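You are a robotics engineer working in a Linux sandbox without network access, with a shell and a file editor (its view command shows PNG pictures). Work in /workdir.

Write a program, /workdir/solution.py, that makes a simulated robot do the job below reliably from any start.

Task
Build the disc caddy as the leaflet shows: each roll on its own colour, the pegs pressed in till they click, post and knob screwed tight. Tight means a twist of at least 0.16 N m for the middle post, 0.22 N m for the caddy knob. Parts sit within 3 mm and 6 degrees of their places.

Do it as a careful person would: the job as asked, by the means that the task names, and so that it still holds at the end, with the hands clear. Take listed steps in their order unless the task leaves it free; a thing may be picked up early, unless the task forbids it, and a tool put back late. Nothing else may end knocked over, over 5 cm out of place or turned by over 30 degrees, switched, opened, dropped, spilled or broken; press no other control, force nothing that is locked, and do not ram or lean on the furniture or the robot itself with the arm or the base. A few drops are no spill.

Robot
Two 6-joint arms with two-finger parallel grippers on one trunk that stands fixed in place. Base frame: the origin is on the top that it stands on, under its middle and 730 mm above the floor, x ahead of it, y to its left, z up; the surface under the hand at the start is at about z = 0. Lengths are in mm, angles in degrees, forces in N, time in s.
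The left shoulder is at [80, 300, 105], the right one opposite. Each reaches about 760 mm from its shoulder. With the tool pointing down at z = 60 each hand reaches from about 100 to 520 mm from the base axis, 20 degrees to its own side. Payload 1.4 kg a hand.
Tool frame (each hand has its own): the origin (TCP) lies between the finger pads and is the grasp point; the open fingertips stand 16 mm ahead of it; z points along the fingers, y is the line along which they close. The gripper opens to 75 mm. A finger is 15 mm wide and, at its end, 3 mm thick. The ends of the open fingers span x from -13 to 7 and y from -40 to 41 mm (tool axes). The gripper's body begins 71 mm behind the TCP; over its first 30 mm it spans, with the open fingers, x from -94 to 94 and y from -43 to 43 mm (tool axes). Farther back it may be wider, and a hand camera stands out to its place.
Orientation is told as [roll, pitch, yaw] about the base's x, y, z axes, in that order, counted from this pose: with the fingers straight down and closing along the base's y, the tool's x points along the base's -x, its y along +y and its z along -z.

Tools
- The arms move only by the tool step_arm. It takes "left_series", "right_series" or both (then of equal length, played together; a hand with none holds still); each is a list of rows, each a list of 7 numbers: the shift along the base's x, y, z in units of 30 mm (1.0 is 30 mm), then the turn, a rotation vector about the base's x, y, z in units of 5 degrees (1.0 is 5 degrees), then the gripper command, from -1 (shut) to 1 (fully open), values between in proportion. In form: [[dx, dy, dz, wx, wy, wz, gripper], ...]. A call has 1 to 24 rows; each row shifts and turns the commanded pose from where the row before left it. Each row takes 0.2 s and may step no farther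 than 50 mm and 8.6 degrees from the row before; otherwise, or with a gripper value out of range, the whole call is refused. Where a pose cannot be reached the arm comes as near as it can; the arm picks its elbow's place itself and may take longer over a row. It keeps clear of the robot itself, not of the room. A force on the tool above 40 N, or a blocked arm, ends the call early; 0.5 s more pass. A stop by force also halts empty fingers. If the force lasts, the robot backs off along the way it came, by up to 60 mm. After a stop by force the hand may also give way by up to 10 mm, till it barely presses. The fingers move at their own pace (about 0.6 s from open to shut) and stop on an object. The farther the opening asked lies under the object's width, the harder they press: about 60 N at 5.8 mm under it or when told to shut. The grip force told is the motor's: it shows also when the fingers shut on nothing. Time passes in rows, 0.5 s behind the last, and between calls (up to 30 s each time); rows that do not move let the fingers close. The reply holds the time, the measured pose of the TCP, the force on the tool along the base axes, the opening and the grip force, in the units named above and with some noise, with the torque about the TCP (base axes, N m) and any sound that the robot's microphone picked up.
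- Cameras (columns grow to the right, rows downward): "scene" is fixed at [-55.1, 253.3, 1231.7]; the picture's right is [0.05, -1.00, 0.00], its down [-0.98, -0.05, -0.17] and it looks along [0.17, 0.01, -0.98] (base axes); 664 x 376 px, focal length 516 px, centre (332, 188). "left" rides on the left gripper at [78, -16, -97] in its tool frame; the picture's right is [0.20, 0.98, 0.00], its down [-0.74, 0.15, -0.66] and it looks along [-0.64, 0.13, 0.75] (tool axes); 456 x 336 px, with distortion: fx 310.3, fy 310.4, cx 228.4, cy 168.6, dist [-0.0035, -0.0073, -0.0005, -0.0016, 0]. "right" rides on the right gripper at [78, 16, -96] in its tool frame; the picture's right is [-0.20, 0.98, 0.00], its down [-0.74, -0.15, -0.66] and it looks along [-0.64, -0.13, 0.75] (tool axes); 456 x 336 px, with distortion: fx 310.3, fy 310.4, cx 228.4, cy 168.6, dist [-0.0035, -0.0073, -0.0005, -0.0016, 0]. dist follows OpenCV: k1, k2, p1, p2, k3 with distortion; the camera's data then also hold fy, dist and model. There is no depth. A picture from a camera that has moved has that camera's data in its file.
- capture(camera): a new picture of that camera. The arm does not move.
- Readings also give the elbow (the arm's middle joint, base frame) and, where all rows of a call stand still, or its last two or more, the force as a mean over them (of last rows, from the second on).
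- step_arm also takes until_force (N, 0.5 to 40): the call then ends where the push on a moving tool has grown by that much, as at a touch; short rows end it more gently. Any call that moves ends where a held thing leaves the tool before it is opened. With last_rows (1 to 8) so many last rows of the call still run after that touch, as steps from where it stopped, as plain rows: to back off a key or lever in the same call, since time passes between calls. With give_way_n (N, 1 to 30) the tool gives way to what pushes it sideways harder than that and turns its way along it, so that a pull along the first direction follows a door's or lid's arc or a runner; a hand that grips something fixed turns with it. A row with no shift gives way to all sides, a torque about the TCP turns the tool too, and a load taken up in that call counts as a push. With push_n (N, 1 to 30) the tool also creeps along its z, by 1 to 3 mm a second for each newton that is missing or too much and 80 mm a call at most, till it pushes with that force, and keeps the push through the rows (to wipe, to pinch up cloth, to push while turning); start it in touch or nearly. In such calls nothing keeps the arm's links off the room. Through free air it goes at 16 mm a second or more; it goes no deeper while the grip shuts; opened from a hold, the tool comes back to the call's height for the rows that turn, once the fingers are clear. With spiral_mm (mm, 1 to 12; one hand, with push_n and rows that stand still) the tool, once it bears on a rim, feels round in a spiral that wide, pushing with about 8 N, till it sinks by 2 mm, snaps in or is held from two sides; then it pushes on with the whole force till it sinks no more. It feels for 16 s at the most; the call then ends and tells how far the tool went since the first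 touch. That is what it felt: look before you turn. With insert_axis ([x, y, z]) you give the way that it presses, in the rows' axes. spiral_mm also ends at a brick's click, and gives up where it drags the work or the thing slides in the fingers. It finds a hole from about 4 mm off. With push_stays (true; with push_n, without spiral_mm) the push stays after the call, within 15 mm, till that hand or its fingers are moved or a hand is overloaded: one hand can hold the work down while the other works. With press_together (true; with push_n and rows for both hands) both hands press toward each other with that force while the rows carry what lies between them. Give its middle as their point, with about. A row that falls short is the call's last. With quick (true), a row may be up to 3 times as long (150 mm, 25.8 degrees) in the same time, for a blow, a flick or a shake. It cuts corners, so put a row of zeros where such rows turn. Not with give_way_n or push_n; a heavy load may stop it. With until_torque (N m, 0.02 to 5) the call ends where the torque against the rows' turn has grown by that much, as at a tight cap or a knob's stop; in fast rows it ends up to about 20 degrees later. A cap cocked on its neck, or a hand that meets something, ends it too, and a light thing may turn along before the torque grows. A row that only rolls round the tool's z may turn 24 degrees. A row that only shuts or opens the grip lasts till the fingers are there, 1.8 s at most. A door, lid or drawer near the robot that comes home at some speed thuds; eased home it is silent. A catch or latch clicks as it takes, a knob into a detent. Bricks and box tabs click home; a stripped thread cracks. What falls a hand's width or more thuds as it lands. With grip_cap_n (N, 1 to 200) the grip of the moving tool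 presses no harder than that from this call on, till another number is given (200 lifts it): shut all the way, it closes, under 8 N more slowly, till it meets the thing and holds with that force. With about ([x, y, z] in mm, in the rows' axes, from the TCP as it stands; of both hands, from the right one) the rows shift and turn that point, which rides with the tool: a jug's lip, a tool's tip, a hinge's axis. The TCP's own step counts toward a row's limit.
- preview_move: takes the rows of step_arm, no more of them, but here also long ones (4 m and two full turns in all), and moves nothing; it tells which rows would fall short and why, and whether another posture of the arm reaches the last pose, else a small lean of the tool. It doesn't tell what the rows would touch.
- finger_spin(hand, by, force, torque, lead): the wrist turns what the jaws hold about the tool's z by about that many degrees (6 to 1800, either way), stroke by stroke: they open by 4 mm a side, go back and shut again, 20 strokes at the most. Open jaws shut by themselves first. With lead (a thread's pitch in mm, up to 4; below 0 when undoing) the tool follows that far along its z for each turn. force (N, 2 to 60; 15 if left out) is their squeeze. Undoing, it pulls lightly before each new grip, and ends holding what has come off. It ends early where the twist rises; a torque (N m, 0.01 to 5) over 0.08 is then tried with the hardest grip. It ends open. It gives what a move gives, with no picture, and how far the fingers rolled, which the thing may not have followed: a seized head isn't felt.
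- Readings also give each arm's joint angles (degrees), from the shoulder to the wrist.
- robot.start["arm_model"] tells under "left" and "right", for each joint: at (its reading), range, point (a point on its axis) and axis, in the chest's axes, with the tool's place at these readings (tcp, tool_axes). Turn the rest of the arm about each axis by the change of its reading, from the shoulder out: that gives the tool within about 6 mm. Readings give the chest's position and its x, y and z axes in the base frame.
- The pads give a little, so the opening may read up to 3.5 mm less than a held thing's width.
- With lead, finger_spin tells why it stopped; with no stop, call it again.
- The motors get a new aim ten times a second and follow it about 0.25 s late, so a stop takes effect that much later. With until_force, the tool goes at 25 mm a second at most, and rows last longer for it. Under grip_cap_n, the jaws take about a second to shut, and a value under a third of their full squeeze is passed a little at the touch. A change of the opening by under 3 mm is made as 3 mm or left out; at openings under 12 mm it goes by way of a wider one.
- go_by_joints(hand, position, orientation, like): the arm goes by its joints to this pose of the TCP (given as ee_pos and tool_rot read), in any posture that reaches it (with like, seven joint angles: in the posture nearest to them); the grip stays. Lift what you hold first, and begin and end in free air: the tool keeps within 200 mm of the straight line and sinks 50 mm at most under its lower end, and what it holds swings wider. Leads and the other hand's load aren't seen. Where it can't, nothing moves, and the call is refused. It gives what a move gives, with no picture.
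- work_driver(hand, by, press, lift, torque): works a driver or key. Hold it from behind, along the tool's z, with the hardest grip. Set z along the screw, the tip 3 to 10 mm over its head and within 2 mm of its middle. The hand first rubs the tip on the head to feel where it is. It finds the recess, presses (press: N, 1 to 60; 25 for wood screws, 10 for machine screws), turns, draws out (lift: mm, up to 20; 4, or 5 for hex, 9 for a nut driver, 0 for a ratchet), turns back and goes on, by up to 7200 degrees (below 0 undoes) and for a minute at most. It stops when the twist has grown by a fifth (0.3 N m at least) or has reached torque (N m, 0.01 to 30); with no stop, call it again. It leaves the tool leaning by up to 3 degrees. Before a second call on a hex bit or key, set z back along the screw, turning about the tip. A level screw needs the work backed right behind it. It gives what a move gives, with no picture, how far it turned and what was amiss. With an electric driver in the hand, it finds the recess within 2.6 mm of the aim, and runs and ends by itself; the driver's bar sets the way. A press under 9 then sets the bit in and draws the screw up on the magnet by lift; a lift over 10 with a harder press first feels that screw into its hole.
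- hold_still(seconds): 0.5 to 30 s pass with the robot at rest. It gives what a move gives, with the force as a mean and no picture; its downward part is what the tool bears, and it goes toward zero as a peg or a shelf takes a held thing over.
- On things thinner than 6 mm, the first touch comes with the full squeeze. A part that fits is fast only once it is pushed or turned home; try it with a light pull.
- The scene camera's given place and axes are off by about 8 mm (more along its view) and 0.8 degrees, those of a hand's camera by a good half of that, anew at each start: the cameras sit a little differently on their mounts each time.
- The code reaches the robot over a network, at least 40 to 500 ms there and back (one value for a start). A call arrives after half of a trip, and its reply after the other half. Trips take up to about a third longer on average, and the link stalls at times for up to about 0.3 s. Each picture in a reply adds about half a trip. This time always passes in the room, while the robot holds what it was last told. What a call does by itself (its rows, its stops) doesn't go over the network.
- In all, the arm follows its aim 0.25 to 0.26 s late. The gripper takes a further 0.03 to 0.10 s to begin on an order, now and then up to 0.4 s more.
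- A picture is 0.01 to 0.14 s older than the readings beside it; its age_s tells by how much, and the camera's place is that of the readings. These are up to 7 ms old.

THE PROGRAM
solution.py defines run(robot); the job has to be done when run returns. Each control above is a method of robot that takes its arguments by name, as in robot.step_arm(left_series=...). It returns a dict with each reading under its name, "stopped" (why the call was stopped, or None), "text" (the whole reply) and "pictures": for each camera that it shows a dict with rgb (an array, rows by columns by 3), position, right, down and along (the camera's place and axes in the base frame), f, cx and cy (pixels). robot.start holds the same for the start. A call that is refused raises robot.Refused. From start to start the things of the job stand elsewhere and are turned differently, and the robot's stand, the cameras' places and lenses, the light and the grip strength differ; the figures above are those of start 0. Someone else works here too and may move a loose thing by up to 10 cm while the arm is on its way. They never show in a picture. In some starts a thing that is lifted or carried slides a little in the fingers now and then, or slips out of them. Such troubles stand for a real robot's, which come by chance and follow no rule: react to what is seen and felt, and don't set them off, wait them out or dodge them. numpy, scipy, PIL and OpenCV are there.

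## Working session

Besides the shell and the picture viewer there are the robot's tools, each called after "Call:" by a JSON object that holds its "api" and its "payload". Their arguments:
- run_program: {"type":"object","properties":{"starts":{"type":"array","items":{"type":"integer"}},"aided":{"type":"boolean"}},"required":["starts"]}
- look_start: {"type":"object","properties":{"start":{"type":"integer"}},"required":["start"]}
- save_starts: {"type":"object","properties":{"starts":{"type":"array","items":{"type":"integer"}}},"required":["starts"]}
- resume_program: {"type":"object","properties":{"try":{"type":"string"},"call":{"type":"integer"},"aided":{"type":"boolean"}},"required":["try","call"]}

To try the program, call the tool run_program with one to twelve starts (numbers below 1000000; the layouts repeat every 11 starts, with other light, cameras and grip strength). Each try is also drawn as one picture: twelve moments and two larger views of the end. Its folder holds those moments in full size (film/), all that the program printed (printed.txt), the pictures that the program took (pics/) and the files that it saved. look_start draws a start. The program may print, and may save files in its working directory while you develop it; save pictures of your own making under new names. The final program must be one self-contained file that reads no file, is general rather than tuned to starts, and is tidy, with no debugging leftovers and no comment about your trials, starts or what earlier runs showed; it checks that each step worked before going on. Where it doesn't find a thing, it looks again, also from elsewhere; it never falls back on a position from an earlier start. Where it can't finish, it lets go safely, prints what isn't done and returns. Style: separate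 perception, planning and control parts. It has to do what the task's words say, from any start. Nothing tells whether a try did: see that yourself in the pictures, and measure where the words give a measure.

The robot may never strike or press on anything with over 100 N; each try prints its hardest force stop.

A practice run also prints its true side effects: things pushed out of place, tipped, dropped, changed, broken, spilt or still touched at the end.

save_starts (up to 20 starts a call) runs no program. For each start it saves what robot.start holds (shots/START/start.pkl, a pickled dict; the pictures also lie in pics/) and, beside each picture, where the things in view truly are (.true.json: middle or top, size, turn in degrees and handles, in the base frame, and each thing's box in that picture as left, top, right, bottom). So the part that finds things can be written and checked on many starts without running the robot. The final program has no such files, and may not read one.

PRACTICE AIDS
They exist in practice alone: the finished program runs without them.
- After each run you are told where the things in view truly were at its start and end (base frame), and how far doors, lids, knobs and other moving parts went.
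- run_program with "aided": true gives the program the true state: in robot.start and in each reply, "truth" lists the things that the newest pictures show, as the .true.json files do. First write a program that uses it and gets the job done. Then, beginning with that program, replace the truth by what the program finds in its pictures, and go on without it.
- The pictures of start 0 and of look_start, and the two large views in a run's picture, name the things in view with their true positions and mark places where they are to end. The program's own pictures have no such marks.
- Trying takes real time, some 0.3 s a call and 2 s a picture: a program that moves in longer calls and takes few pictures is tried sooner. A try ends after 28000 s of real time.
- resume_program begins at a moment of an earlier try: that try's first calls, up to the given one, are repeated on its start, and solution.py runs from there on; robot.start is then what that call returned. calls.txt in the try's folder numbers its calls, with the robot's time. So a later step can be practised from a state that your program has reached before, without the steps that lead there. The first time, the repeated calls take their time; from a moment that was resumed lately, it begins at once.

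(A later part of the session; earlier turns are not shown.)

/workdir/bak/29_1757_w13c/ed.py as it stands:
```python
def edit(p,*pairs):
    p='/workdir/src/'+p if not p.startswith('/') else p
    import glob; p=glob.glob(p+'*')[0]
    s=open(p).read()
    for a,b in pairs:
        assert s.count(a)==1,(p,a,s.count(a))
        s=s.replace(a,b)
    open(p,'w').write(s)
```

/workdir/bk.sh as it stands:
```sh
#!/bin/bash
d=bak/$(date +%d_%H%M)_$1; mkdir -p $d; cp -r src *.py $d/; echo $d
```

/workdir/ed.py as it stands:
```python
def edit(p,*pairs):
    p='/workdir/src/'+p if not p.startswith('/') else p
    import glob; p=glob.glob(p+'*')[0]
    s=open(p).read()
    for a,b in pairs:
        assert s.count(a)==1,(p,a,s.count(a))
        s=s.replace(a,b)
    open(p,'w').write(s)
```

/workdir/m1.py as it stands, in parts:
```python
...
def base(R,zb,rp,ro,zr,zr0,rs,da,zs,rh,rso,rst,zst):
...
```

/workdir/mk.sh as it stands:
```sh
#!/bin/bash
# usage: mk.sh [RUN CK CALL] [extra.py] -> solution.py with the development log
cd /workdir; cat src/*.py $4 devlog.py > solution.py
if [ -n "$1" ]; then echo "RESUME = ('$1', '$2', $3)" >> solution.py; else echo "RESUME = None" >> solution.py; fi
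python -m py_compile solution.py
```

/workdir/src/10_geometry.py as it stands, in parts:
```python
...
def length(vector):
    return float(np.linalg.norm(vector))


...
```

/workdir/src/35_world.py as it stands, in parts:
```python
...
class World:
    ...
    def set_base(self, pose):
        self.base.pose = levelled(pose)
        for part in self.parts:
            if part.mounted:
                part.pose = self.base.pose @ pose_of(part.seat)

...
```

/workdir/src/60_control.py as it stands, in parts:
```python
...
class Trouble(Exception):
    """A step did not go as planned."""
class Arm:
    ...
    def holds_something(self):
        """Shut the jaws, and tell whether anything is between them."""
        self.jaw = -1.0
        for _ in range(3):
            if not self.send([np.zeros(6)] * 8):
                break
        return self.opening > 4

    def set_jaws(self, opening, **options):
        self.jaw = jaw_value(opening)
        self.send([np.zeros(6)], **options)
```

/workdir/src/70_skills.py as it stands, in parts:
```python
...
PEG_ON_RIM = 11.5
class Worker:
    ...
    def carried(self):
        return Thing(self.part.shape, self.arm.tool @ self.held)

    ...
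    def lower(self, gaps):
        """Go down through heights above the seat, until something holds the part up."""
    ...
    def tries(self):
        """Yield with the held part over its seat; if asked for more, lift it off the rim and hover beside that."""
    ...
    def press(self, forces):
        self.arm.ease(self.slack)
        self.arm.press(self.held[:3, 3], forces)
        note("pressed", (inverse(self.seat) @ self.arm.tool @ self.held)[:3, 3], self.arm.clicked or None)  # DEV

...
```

```bash
cd /workdir && grep -v "grip peg" runs/069_start165/notes.txt | tail -22 | cut -c1-330; sed -n 95,239p src/10_geometry.py
```

```text
[840 p155 t1481] search peg [(242.0, -24.0, 0.0, 0.4), (282.0, -22.0, 0.0, 0.39)]
[862 p165 t1528] search peg [(188.0, -65.0, 0.0, 0.39), (0.0, 65.0, 0.0, 0.39)]
[862 p165 t1528] search peg [(188.0, -65.0, 0.0, 0.39), (0.0, 65.0, 0.0, 0.39)]
[865 p166 t1540] locate peg [-0.37  4.59 -0.03] 0.58 25 0.46
[869 p167 t1547] locate peg [-3.66 -3.44  0.08] 0.39 23 0.6
[871 p168 t1550] locate peg [-0.88  1.97  0.22] 0.33 26 0.47
[871 p168 t1550] grasp miss 2.741222039681865 [-0.11  0.03 -0.07]
[871 p168 t1550]   settle [-1.35  2.36  0.37] 0.13
[872 p168 t1553]   settle [ 0.8  -0.18  3.24] 0.35
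[873 p168 t1554]   settle [-0.41 -0.87  0.54] 0.38
[874 p168 t1555]   settle [-0.09  1.82 -1.98] 0.64
[875 p168 t1557] opening 0.0 46.2 held [ 1.46 -0.54 73.96]
[875 p168 t1557] TROUBLE the fingers did not get the peg
[884 p171 t1573] search peg [(243.0, -24.0, 0.0, 0.41), (280.0, -22.0, 0.0, 0.41)]
[906 p181 t1619] search peg [(0.0, 62.0, 0.0, 0.4), (185.0, -65.0, 0.0, 0.38)]
[906 p181 t1619] search peg [(0.0, 62.0, 0.0, 0.4), (185.0, -65.0, 0.0, 0.38)]
[924 p189 t1654] TROUBLE the base cannot be seen well enough
[942 p197 t1685] calibrated right 5 [  4.44  16.31   0.24 -14.89   0.93   4.35  -0.69  -0.01   1.27   0.44   1.51   1.22] [252.3  536.55   0.12] [ 6.29 84.04  2.21  0.87  2.11]
[944 p197 t1698] TROUBLE stopped on the way: out of reach
[946 p197 t1700] TROUBLE row 1 steps farther than a row can; nothing moved
[948 p197 t1705] TROUBLE row 1 steps farther than a row can; nothing moved
[948 p197 t1705] real 1437.2765159606934 cpu 155.741111143

def frames_along(axes, fronts):
    """Rotations whose z lies along axes and whose x points as nearly as it can along fronts."""
    across = unit(np.cross(axes, fronts))
    return np.stack([np.cross(across, axes), across, np.broadcast_to(axes, across.shape)], -1)


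def tool_pose(position, yaw, pitch=0.0):
    """A tool that closes level, faces along yaw, and whose fingers point ahead by pitch."""
    return pose_of(position, rot_z(yaw) @ rot_y(-pitch) @ TOOL_DOWN)


def yaw_of(tool):
    return heading(tool[:3, 1]) - 90


class Chain:
    """The nominal kinematics of one arm."""

    def __init__(self, side):
        self.sign = 1.0 if side == "left" else -1.0
        self.foot = np.array([60.0, 300.0 * self.sign, 105.0])

    def frames(self, q):
        """The tool pose, a point on each joint's axis, and the axes."""
        s = self.sign
        r1 = rot_z(-s * q[0])
        r4 = r1 @ rot_y(q[1] + q[2] + q[3] - 180)
        r5 = r4 @ rot_x(s * (q[4] - 90))
        r6 = r5 @ rot_z(s * q[5])
        shoulder = self.foot + 20 * r1[:, 0]
        elbow = shoulder + r1 @ rot_y(q[1])[:, 2] * UPPER_ARM
        wrist = elbow + r1 @ rot_y(q[1] + q[2] - 90) @ FOREARM
        hub = wrist - WRIST * r4[:, 2]
        points = np.array([self.foot, shoulder, elbow, wrist, hub, hub])
        axes = np.array([-s * UP, r1[:, 1], r1[:, 1], r1[:, 1], s * r4[:, 0], s * r5[:, 2]])
        return pose_of(hub + r6 @ WRIST_TO_TCP, r6 @ TOOL_DOWN), points, axes

    def forward(self, q):
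        return self.frames(q)[0]

    def inverse(self, pose):
        """The joint angles for a tool pose (limits not checked), or None if it is too far."""
        r6 = pose[:3, :3] @ TOOL_DOWN
        hub = pose[:3, 3] - r6 @ WRIST_TO_TCP - self.foot
        swing = heading(hub)
        m = rot_z(-swing) @ r6
        pitch = math.degrees(math.atan2(m[0, 2], m[2, 2]))
        roll = -math.degrees(math.asin(np.clip(m[1, 2], -1, 1)))
        spin = math.degrees(math.atan2(m[1, 0], m[1, 1]))
        out, _, up = rot_z(-swing) @ hub + WRIST * rot_y(pitch)[:, 2] - [20, 0, 0]
        fore = length(FOREARM)
        cosine = (out ** 2 + up ** 2 - UPPER_ARM ** 2 - fore ** 2) / (2 * UPPER_ARM * fore)
        if abs(cosine) > 1:
            return None
        bend = math.acos(cosine)
        q2 = math.degrees(math.atan2(out, up) - math.atan2(fore * math.sin(bend), UPPER_ARM + fore * cosine))
        q3 = math.degrees(bend + math.atan2(FOREARM[2], FOREARM[0]))
        s = self.sign
        return np.array([-s * swing, q2, q3, pitch + 180 - q2 - q3, 90 + s * roll, s * spin])

    def weight_torques(self, q):
        """Roughly what the arm's own weight asks of each joint, in N m."""
        pose, points, axes = self.frames(q)
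        torques = np.zeros(6)
        masses = [(1.4, (points[1] + points[2]) / 2, 2), (1.0, (points[2] + points[3]) / 2, 3),
                  (0.4, points[3], 3), (0.4, points[4], 4), (0.9, carry(pose, [-30, 0, -95]), 6)]
        for mass, centre, count in masses:
            lever = centre - points[:count]
            torques[:count] += 0.00981 * mass * (axes[:count, 1] * lever[:, 0] - axes[:count, 0] * lever[:, 1])
        return torques


def joint_margin(q):
    """How far the joints are from their ends and the elbow from being stretched, in degrees."""
    if q is None:
        return -90.0
    return float(min((q - JOINT_RANGE[:, 0]).min(), (JOINT_RANGE[:, 1] - q).min(), (q[2] - 30) / 2))


class ArmModel:
    """Where tool and camera truly are at given joint readings: offsets, sag, play and the camera's mount."""

    ERROR_SPREAD = np.r_[np.full(6, 2.5), 0.2, 0.2, 1.0, 1.0, 0.2, 0.5]

    def __init__(self, chain, mount, errors=np.zeros(12), stand=np.eye(4)):
        self.chain, self.mount, self.errors, self.stand = chain, mount, errors, stand
        self.foot = carry(stand, chain.foot)

    def joint_errors(self, q):
        torques = self.chain.weight_torques(q)
        sag, play = self.errors[6:10] * torques[1:5], self.errors[10:] * np.tanh(torques[4:] / 0.04)
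        return self.errors[:6] + np.r_[0, sag, 0] + np.r_[np.zeros(4), play]

    def tool(self, q):
        return self.stand @ self.chain.forward(q + self.joint_errors(q))

    def links(self, q):
        """Where shoulder and elbow are, and the pose of the wrist's motor."""
        _, points, axes = self.chain.frames(q + self.errors[:6])
        ahead, across = self.chain.sign * axes[4], axes[3]
        wrist = pose_of(points[4], np.c_[ahead, across, np.cross(ahead, across)])
        return *carry(self.stand, points[1:3]), self.stand @ wrist

    def camera(self, q):
        return self.tool(q) @ self.mount

    def angles(self, tool):
        """The readings at which the tool truly has this pose, or None."""
        q = self.chain.inverse(inverse(self.stand) @ tool)
        return None if q is None else q - self.joint_errors(q - self.joint_errors(q))

    def margin(self, tool):
        return joint_margin(self.angles(tool))

    def bearing(self, point):
        return heading(point - self.foot)

    def shifted_to(self, seen, known):
        """This model in the frame of another arm, by one thing's pose as each of them has it."""
        return ArmModel(self.chain, self.mount, self.errors, known @ inverse(seen) @ self.stand)

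    def calibrated(self, sightings):
        """The model that best explains (readings, pose of one level thing as the camera saw it) pairs.

        Also gives that thing's pose and each sighting's misfit in units of its expected noise."""
        def model_of(x):
            return ArmModel(self.chain, pose_of(x[12:15], turn(x[15:18])) @ self.mount, x[:12], self.stand)

        def level_pose(x):
            return pose_of(x[18:21], rot_z(x[21]))

        def misfits(x):
            model, pose = model_of(x), level_pose(x)
            return np.array([difference(model.camera(q) @ seen, pose) for q, seen in sightings]) / noise

        noise = np.array([0.7, 0.7, 0.4, 0.14, 0.14, 0.25])
        spread = np.r_[self.ERROR_SPREAD, np.full(3, 0.4), np.full(3, 0.3)]
        first = self.camera(sightings[0][0]) @ sightings[0][1]
        guess = np.r_[self.errors, np.zeros(6), first[:2, 3], 0, heading(first[:3, 0])]
        x = least_squares(lambda x: np.r_[misfits(x).ravel(), x[:18] / spread, x[20] / 0.5],
                          guess, loss="soft_l1", f_scale=1.5, max_nfev=40).x
        return model_of(x), level_pose(x), abs(misfits(x)).max(1)
```

```bash
cd /workdir && cat > /tmp/cal.py <<'E'
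import glob,re,numpy as np
np.set_printoptions(precision=1,suppress=True,linewidth=200)
S=np.r_[np.full(6, 2.5), 0.2, 0.2, 1.0, 1.0, 0.2, 0.5]
rows=[]
for f in sorted(glob.glob('/workdir/runs/0[456]*/notes.txt')):
    k=0
    for l in open(f):
        m=re.match(r'\[(\d+) p(\d+) t\d+\] calibrated (\w+) (\d+) \[(.*?)\] \[(.*?)\] \[(.*?)\]',l)
        if m:
            e,b,mi=(np.array(m[i].split(),float) for i in (5,6,7))
            if len(e)==12: rows.append((f.split('/')[-2],int(m[1]),m[3],int(m[4]),abs(e/S).max(),b,mi,k)); k+=1
        if 'cannot be seen well' in l or 'do not agree' in l: print(f.split('/')[-2],l.strip())
print(len(rows),'errs pct',np.percentile([r[4] for r in rows],[50,90,99,100]))
for r in rows:
    if r[1]>100 or r[4]>3.3 or r[6].max()>8 or r[3]<7: print(r[0],r[1],r[2],r[3],round(r[4],1),r[5],r[6])
E
python3 /tmp/cal.py
```

```text
069_start165 [924 p189 t1654] TROUBLE the base cannot be seen well enough
169 errs pct [1.  2.  5.5 7.5]
042_start25 51 left 8 6.3 [283.4 334.5   0.2] [ 2.   1.8  1.4  2.8 37.2  2.4  1.8  4. ]
042_start26 58 left 8 1.7 [303.2 277.    0.1] [ 1.2  2.2  5.5 22.7  1.2 11.7  3.9  8.2]
044_start46 56 left 8 2.2 [309.1 347.4   0.1] [ 4.   4.   7.3 20.3  1.8  7.8  3.   2.6]
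045_start52 770 right 7 0.6 [290.  153.9  -0. ] [0.8 1.6 1.3 1.3 1.5 0.7 2.5]
045_start58 51 left 8 1.5 [286.2 281.    0.2] [ 2.3  1.8  2.4 17.2  1.6  1.9  1.2  1.2]
048_start80 47 left 8 1.1 [285.4 273.4   0.1] [0.9 0.8 1.8 2.1 8.3 1.1 2.  1.4]
048_start81 55 left 8 3.3 [302.6 273.6  -0.1] [ 2.1  2.3  6.6 53.2 11.1  2.   1.6  5.2]
048_start84 117 right 5 2.8 [281.9 261.3  -0.1] [2.4 0.4 2.1 1.8 2.1]
052_start3 198 right 8 1.5 [313.1 269.1  -0.1] [1.6 1.1 0.7 0.5 4.5 0.9 1.  1.1]
053_start3 198 right 8 1.5 [314.6 268.   -0.1] [1.4 1.1 0.8 0.7 3.1 1.2 1.1 1.2]
054_start3 574 right 8 1.4 [317.8 270.9  -0.1] [1.4 0.6 1.4 0.9 0.4 0.6 1.5 1.9]
056_start6 212 right 8 0.8 [236.1 313.1  -0.1] [1.3 1.6 0.9 1.3 2.  2.9 1.2 1.1]
059_start91 47 left 8 1.1 [285.9 277.    0.2] [ 4.2  1.8  2.1 16.6  4.7  2.6  1.8  1.2]
060_start101 52 left 8 3.9 [313.  314.9   0.2] [ 2.   0.8  5.7 34.6  1.3  3.   1.4  2.6]
061_start113 48 left 8 3.4 [284.9 273.8   0.2] [2.  2.1 0.7 2.3 2.7 1.8 2.  1.4]
061_start96 1601 right 8 0.6 [288.6 154.9  -0. ] [6.7 4.5 0.6 1.6 2.7 3.2 5.5 0.5]
062_start123 52 left 8 5.1 [313.2 300.7   0.2] [ 2.1  0.4  5.7 31.1  2.   2.2  1.8  1.5]
062_start125 49 left 8 1.6 [302.1 269.9   0.1] [ 1.5  3.   4.8  3.4  3.   8.7 11.4  5.2]
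063_start134 47 left 8 1.4 [308.1 353.    0.2] [2.2 1.7 1.6 9.5 4.3 1.4 1.7 2.1]
063_start135 47 left 8 1.3 [286.7 284.9   0.2] [ 4.2  2.1  2.4 21.2  4.3  2.1  1.7  1.4]
067_start137 103 right 8 2.1 [311.3 251.8  -0. ] [3.1 1.9 1.  1.7 1.7 1.5 2.3 0.5]
067_start139 144 right 8 2.9 [280.  261.5  -0.1] [2.7 2.2 0.9 1.1 3.5 1.4 2.2 2.4]
067_start142 112 right 8 1.5 [287.8 262.8  -0.1] [1.3 1.4 0.8 1.8 3.  0.9 1.9 1.8]
068_start142 127 right 8 1.4 [287.4 261.7  -0.1] [1.5 2.7 0.3 0.8 1.1 2.6 1.6 1.1]
069_start158 52 left 8 1.5 [302.6 281.4   0.2] [ 2.   2.1 24.7  7.1  1.7  3.9  3.5  2.8]
069_start165 942 right 5 7.6 [252.3 536.5   0.1] [ 6.3 84.   2.2  0.9  2.1]
```

```bash
cd /workdir && python3 - <<'E'
from ed import edit
edit('70',
('''        """Find the socket's hole: there a light push takes the peg well below the rim.

        A hard push on the rim would swing the peg out of the fingers, so in doubt it gets only a moderate one."""
        rim = PEG_ON_RIM
        for _ in self.tries():
            self.lower([3])
            rim = min(max(rim, self.gap), PEG_ON_RIM + 3)
            if self.gap < rim - 1:
                self.press((9, 14))
                depth = rim - self.gap
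                if not self.arm.clicked and 5 < depth < 6:
                    self.press((19, 24))
                if self.arm.clicked or depth >= 6:
                    return
''',
'''        """Find the socket's hole: there a light push makes the peg sink, to well below the rim.

        A hard push on the rim would swing the peg out of the fingers, so in doubt it gets only a moderate one."""
        rim = PEG_ON_RIM
        for _ in self.tries():
            self.lower([3])
            start = self.gap
            rim = min(max(rim, start), PEG_ON_RIM + 3)
            for forces, depth_before, sinking in (((9, 14), 1, 1.8), ((19, 24), 5, 3.2)):
                if self.gap > rim - depth_before:
                    break
                self.press(forces)
                if self.arm.clicked or self.gap < min(rim - 6, start - sinking):
                    return
'''),
('''        self.slack = self.arm.strain
        self.arm.set_jaws(0)

''','''        self.slack = self.arm.strain
        if not self.arm.holds_something():
            raise Trouble("the peg is not between the fingers")

'''),
('''            if arm.clicked or length((self.carried.position - self.seat[:3, 3])[:2]) > 6:
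                break
''','''            skidded = length((self.carried.position - self.seat[:3, 3])[:2]) > (3.5 if attempt else 6)
            if arm.clicked or skidded:
                break
'''),
('''        if world.base.pose is None:
            world.set_base(base)
        else:
''','''        if world.base.pose is None:
            world.set_base(base)
        elif length(base[:3, 3] - world.base.position) > 60:
            world.base_in_doubt = True
            raise Trouble("the arms do not see the base in the same place")
        else:
'''))
E
./bk.sh w14a; ./mk.sh 069_start165 13 656; sed -n 80,120p devlog.py
```

```text
bak/29_1914_w14a
def _job_init(s, robot):
    if not RESUME: _Job(s, robot)
Job.__init__ = _job_init
def resumed(robot, job):
    if not RESUME: return job
    _Proxy.base = RESUME[2]
    job = restore(robot, *RESUME[:2])[0]
    if job.world.base.pose is not None: Job.survey = lambda s: None
    return job
```

Call:
{"api": "resume_program", "payload": {"try": "069_start165", "call": 656, "aided": true}}

```text
start 165: the program ran to its end; ended at 1762 s after 294 calls; force stops 0; side effects: none; picture: runs/073_start165/film.png
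truly, at the start (base frame, mm): caddy base middle [283.0, 427.0, 18.0], turned -92.0 degrees; disc roll middle [227.0, 147.0, 24.0], turned 96.0 degrees; disc roll middle [172.0, 244.0, 24.0], turned 96.0 degrees; disc roll middle [243.0, 248.0, 24.0], turned 85.0 degrees; disc roll middle [114.0, 126.0, 24.0], turned 86.0 degrees; disc roll middle [351.0, 251.0, 24.0], turned 100.0 degrees; caddy lid middle [321.0, 715.0, 13.0], turned 97.0 degrees; brass collar middle [365.0, 179.0, 8.0], turned 81.0 degrees; guide peg middle [72.0, 715.0, 48.0], turned 90.0 degrees; guide peg middle [72.0, 675.0, 48.0], turned 90.0 degrees; guide peg middle [72.0, 635.0, 48.0], turned 90.0 degrees; guide peg middle [72.0, 595.0, 48.0], turned 90.0 degrees; guide peg middle [72.0, 555.0, 48.0], turned 90.0 degrees; guide peg middle [120.0, 715.0, 48.0], turned 90.0 degrees; guide peg middle [120.0, 675.0, 48.0], turned 90.0 degrees; guide peg middle [120.0, 635.0, 48.0], turned 90.0 degrees
truly, at the end (base frame, mm): caddy base middle [283.0, 427.0, 18.0], turned -92.0 degrees; disc roll middle [224.0, 428.0, 46.0], turned 126.0 degrees; disc roll middle [262.0, 373.0, 46.0], turned 104.0 degrees; disc roll middle [329.0, 391.0, 46.0], turned 105.0 degrees; disc roll middle [333.0, 459.0, 46.0], turned -156.0 degrees; disc roll middle [267.0, 482.0, 46.0], turned 175.0 degrees; caddy lid middle [283.0, 427.0, 127.0], turned 67.0 degrees; brass collar middle [283.0, 426.0, 148.0], turned 141.0 degrees; guide peg middle [334.0, 355.0, 64.0], turned -76.0 degrees; guide peg middle [231.0, 356.0, 64.0], turned 15.0 degrees; guide peg middle [199.0, 455.0, 64.0], turned 52.0 degrees; guide peg middle [340.0, 494.0, 64.0], turned 23.0 degrees; guide peg middle [367.0, 454.0, 64.0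], turned -60.0 degrees; guide peg middle [276.0, 339.0, 64.0], turned 11.0 degrees; guide peg middle [197.0, 406.0, 65.0], turned 66.0 degrees; guide peg middle [237.0, 502.0, 64.0], turned 66.0 degrees
The caddy is built.
```

```bash
cd /workdir && grep -v -e preview_move -e settle runs/073_start165/notes.txt | cut -c1-170 | sed -n '10,60p'
```

```text
[665 p3 t1143] grasp miss 2.5008194710216305 [ 0.2  -0.18 -0.09]
[667 p3 t1146] opening 10.6 60.0 held [-2.13 -0.22 71.03]
[668 p3 t1148] bring peg 36 twist 20
[672 p4 t1156] held peg [ 0.24 -0.19 -0.42  0.09  0.15  0.  ] 1.0 40 [ 0.24 -0.18 -0.22  0.09  0.34  0.  ] 1.0 40
[672 p4 t1156] base [ 0.54 -1.73  1.76  0.83  0.69  1.33] 0.83 358
[674 p5 t1159] held peg [-0.04 -0.18 -0.36  0.08  0.02 -0.  ] 1.0 31 [ 0.05 -0.19 -0.38  0.09  0.08 -0.  ] 1.0 31
[674 p5 t1159] base [ 0.14 -0.38  1.62  0.69  0.59 -0.02] 0.83 479
[676 p5 t1163] aligned 0.4 [ 0.35 -0.32 14.11]
[677 p5 t1165] down 3 [1.74 0.33 6.22] [1.2 2.  2.7]
[679 p5 t1168] press [ 0.5   0.9  -3.2   0.12  0.27 -0.1 ] [-0.9  0.   6.2] False
[680 p5 t1170] press [-0.3   2.2  -5.7   0.07  0.41  0.1 ] [-1.  -2.3  9.6] False
[680 p5 t1170] pressed [2.14 2.37 0.67] None
[682 p5 t1173] press [ 1.    0.6  -3.4  -0.14  0.17 -0.  ] [-1.8 -3.2 16.2] False
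[683 p5 t1174]   ! step_arm ['heard: snap']
[683 p5 t1174] press [ 0.8   1.2  -7.9  -0.24  0.44 -0.  ] [-0.8  1.3 20.2] True
[683 p5 t1174] pressed [ 2.27  2.01 -6.05] True
[685 p5 t1178] CHECKPOINT 14 call 685
[686 p5 t1178] grip peg 0 38
[686 p5 t1178] ===== peg
[687 p5 t1178] grip peg 0 38
[691 p6 t1188] rack [-0.21  1.17  3.91  0.76  0.34  0.15] 0.97 243
[691 p6 t1188] in rack [ 0.17 -0.11 -0.01  0.01  0.09 -0.  ] 0.82 37
[694 p7 t1193] rack [ 0.56 -1.61  3.39  0.69  0.54 -0.07] 0.97 335
[694 p7 t1193] in rack [ 0.01 -0.2  -0.01  0.04  0.1   0.  ] 0.91 53
[696 p8 t1197] rack [-1.17  0.3   3.62  0.74  0.54  0.12] 0.94 354
[696 p8 t1197] in rack [-0.02 -0.13 -0.   -0.07  0.11  0.  ] 0.83 65
[696 p8 t1197] grasp miss 2.460756689159234 [ 0.17 -0.02 -0.16]
[699 p8 t1202] opening 10.6 59.8 held [-1.35 -0.76 72.84]
[700 p8 t1203] bring peg 38 twist 5
[704 p9 t1211] held peg [ 0.35 -0.19 -0.07  0.08  0.13 -0.  ] 0.95 40 [ 0.41 -0.19  0.02  0.09  0.28 -0.  ] 0.95 40
[704 p9 t1211] base [ 0.13  0.48  0.9   0.12 -0.12 -0.66] 0.72 600
[706 p10 t1214] held peg [ 0.37 -0.16 -0.08  0.07  0.12 -0.  ] 1.0 43 [ 0.47 -0.18 -0.14  0.08  0.17 -0.  ] 1.0 43
[706 p10 t1214] base [-0.99  0.81  0.57  0.64 -0.05 -0.3 ] 0.71 608
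[709 p10 t1219] aligned 0.6 [ 0.54 -0.2  14.39]
[710 p10 t1221] down 3 [2.27 1.34 5.18] [2.7 2.6 3.4]
[712 p10 t1224] press [-0.1  0.4 -2.2 -0.   0.   0.1] [ 0.9 -0.1  7.6] False
[713 p10 t1226] press [-0.3  0.8 -3.9 -0.   0.   0.1] [ 0.5 -1.4 11.5] False
[713 p10 t1226] pressed [2.22 2.17 1.47] None
[715 p10 t1229]   ! step_arm ['heard: snap']
[715 p10 t1229] press [ 0.5   0.2  -5.3  -0.08  0.06  0.  ] [ 0.   0.9 15.3] True
[715 p10 t1229] pressed [ 2.4   1.74 -2.93] True
[717 p10 t1232] CHECKPOINT 15 call 717
[717 p10 t1232] ===== peg
[718 p10 t1232] grip peg 0 37
[722 p11 t1240] rack [ 0.12  3.4   4.07  1.11  0.4  -0.18] 0.96 238
[722 p11 t1240] in rack [ 0.03  0.04  0.01 -0.03  0.02  0.  ] 0.83 38
[725 p12 t1245] rack [ 0.76 -2.38  3.15  0.96  0.65 -0.04] 0.94 317
[725 p12 t1245] in rack [ 0.11 -0.34 -0.04  0.19  0.05 -0.  ] 0.75 43
[727 p13 t1249] rack [-0.16 -0.05  3.56  0.88  0.84 -0.03] 0.92 322
[727 p13 t1249] in rack [ 0.06  0.07  0.04 -0.19 -0.1  -0.  ] 0.73 57
[727 p13 t1249] grasp miss 2.066634325114408 [-0.24  0.03  0.1 ]
```

```bash
cd /workdir && ./mk.sh
```

```text
(no output)
```

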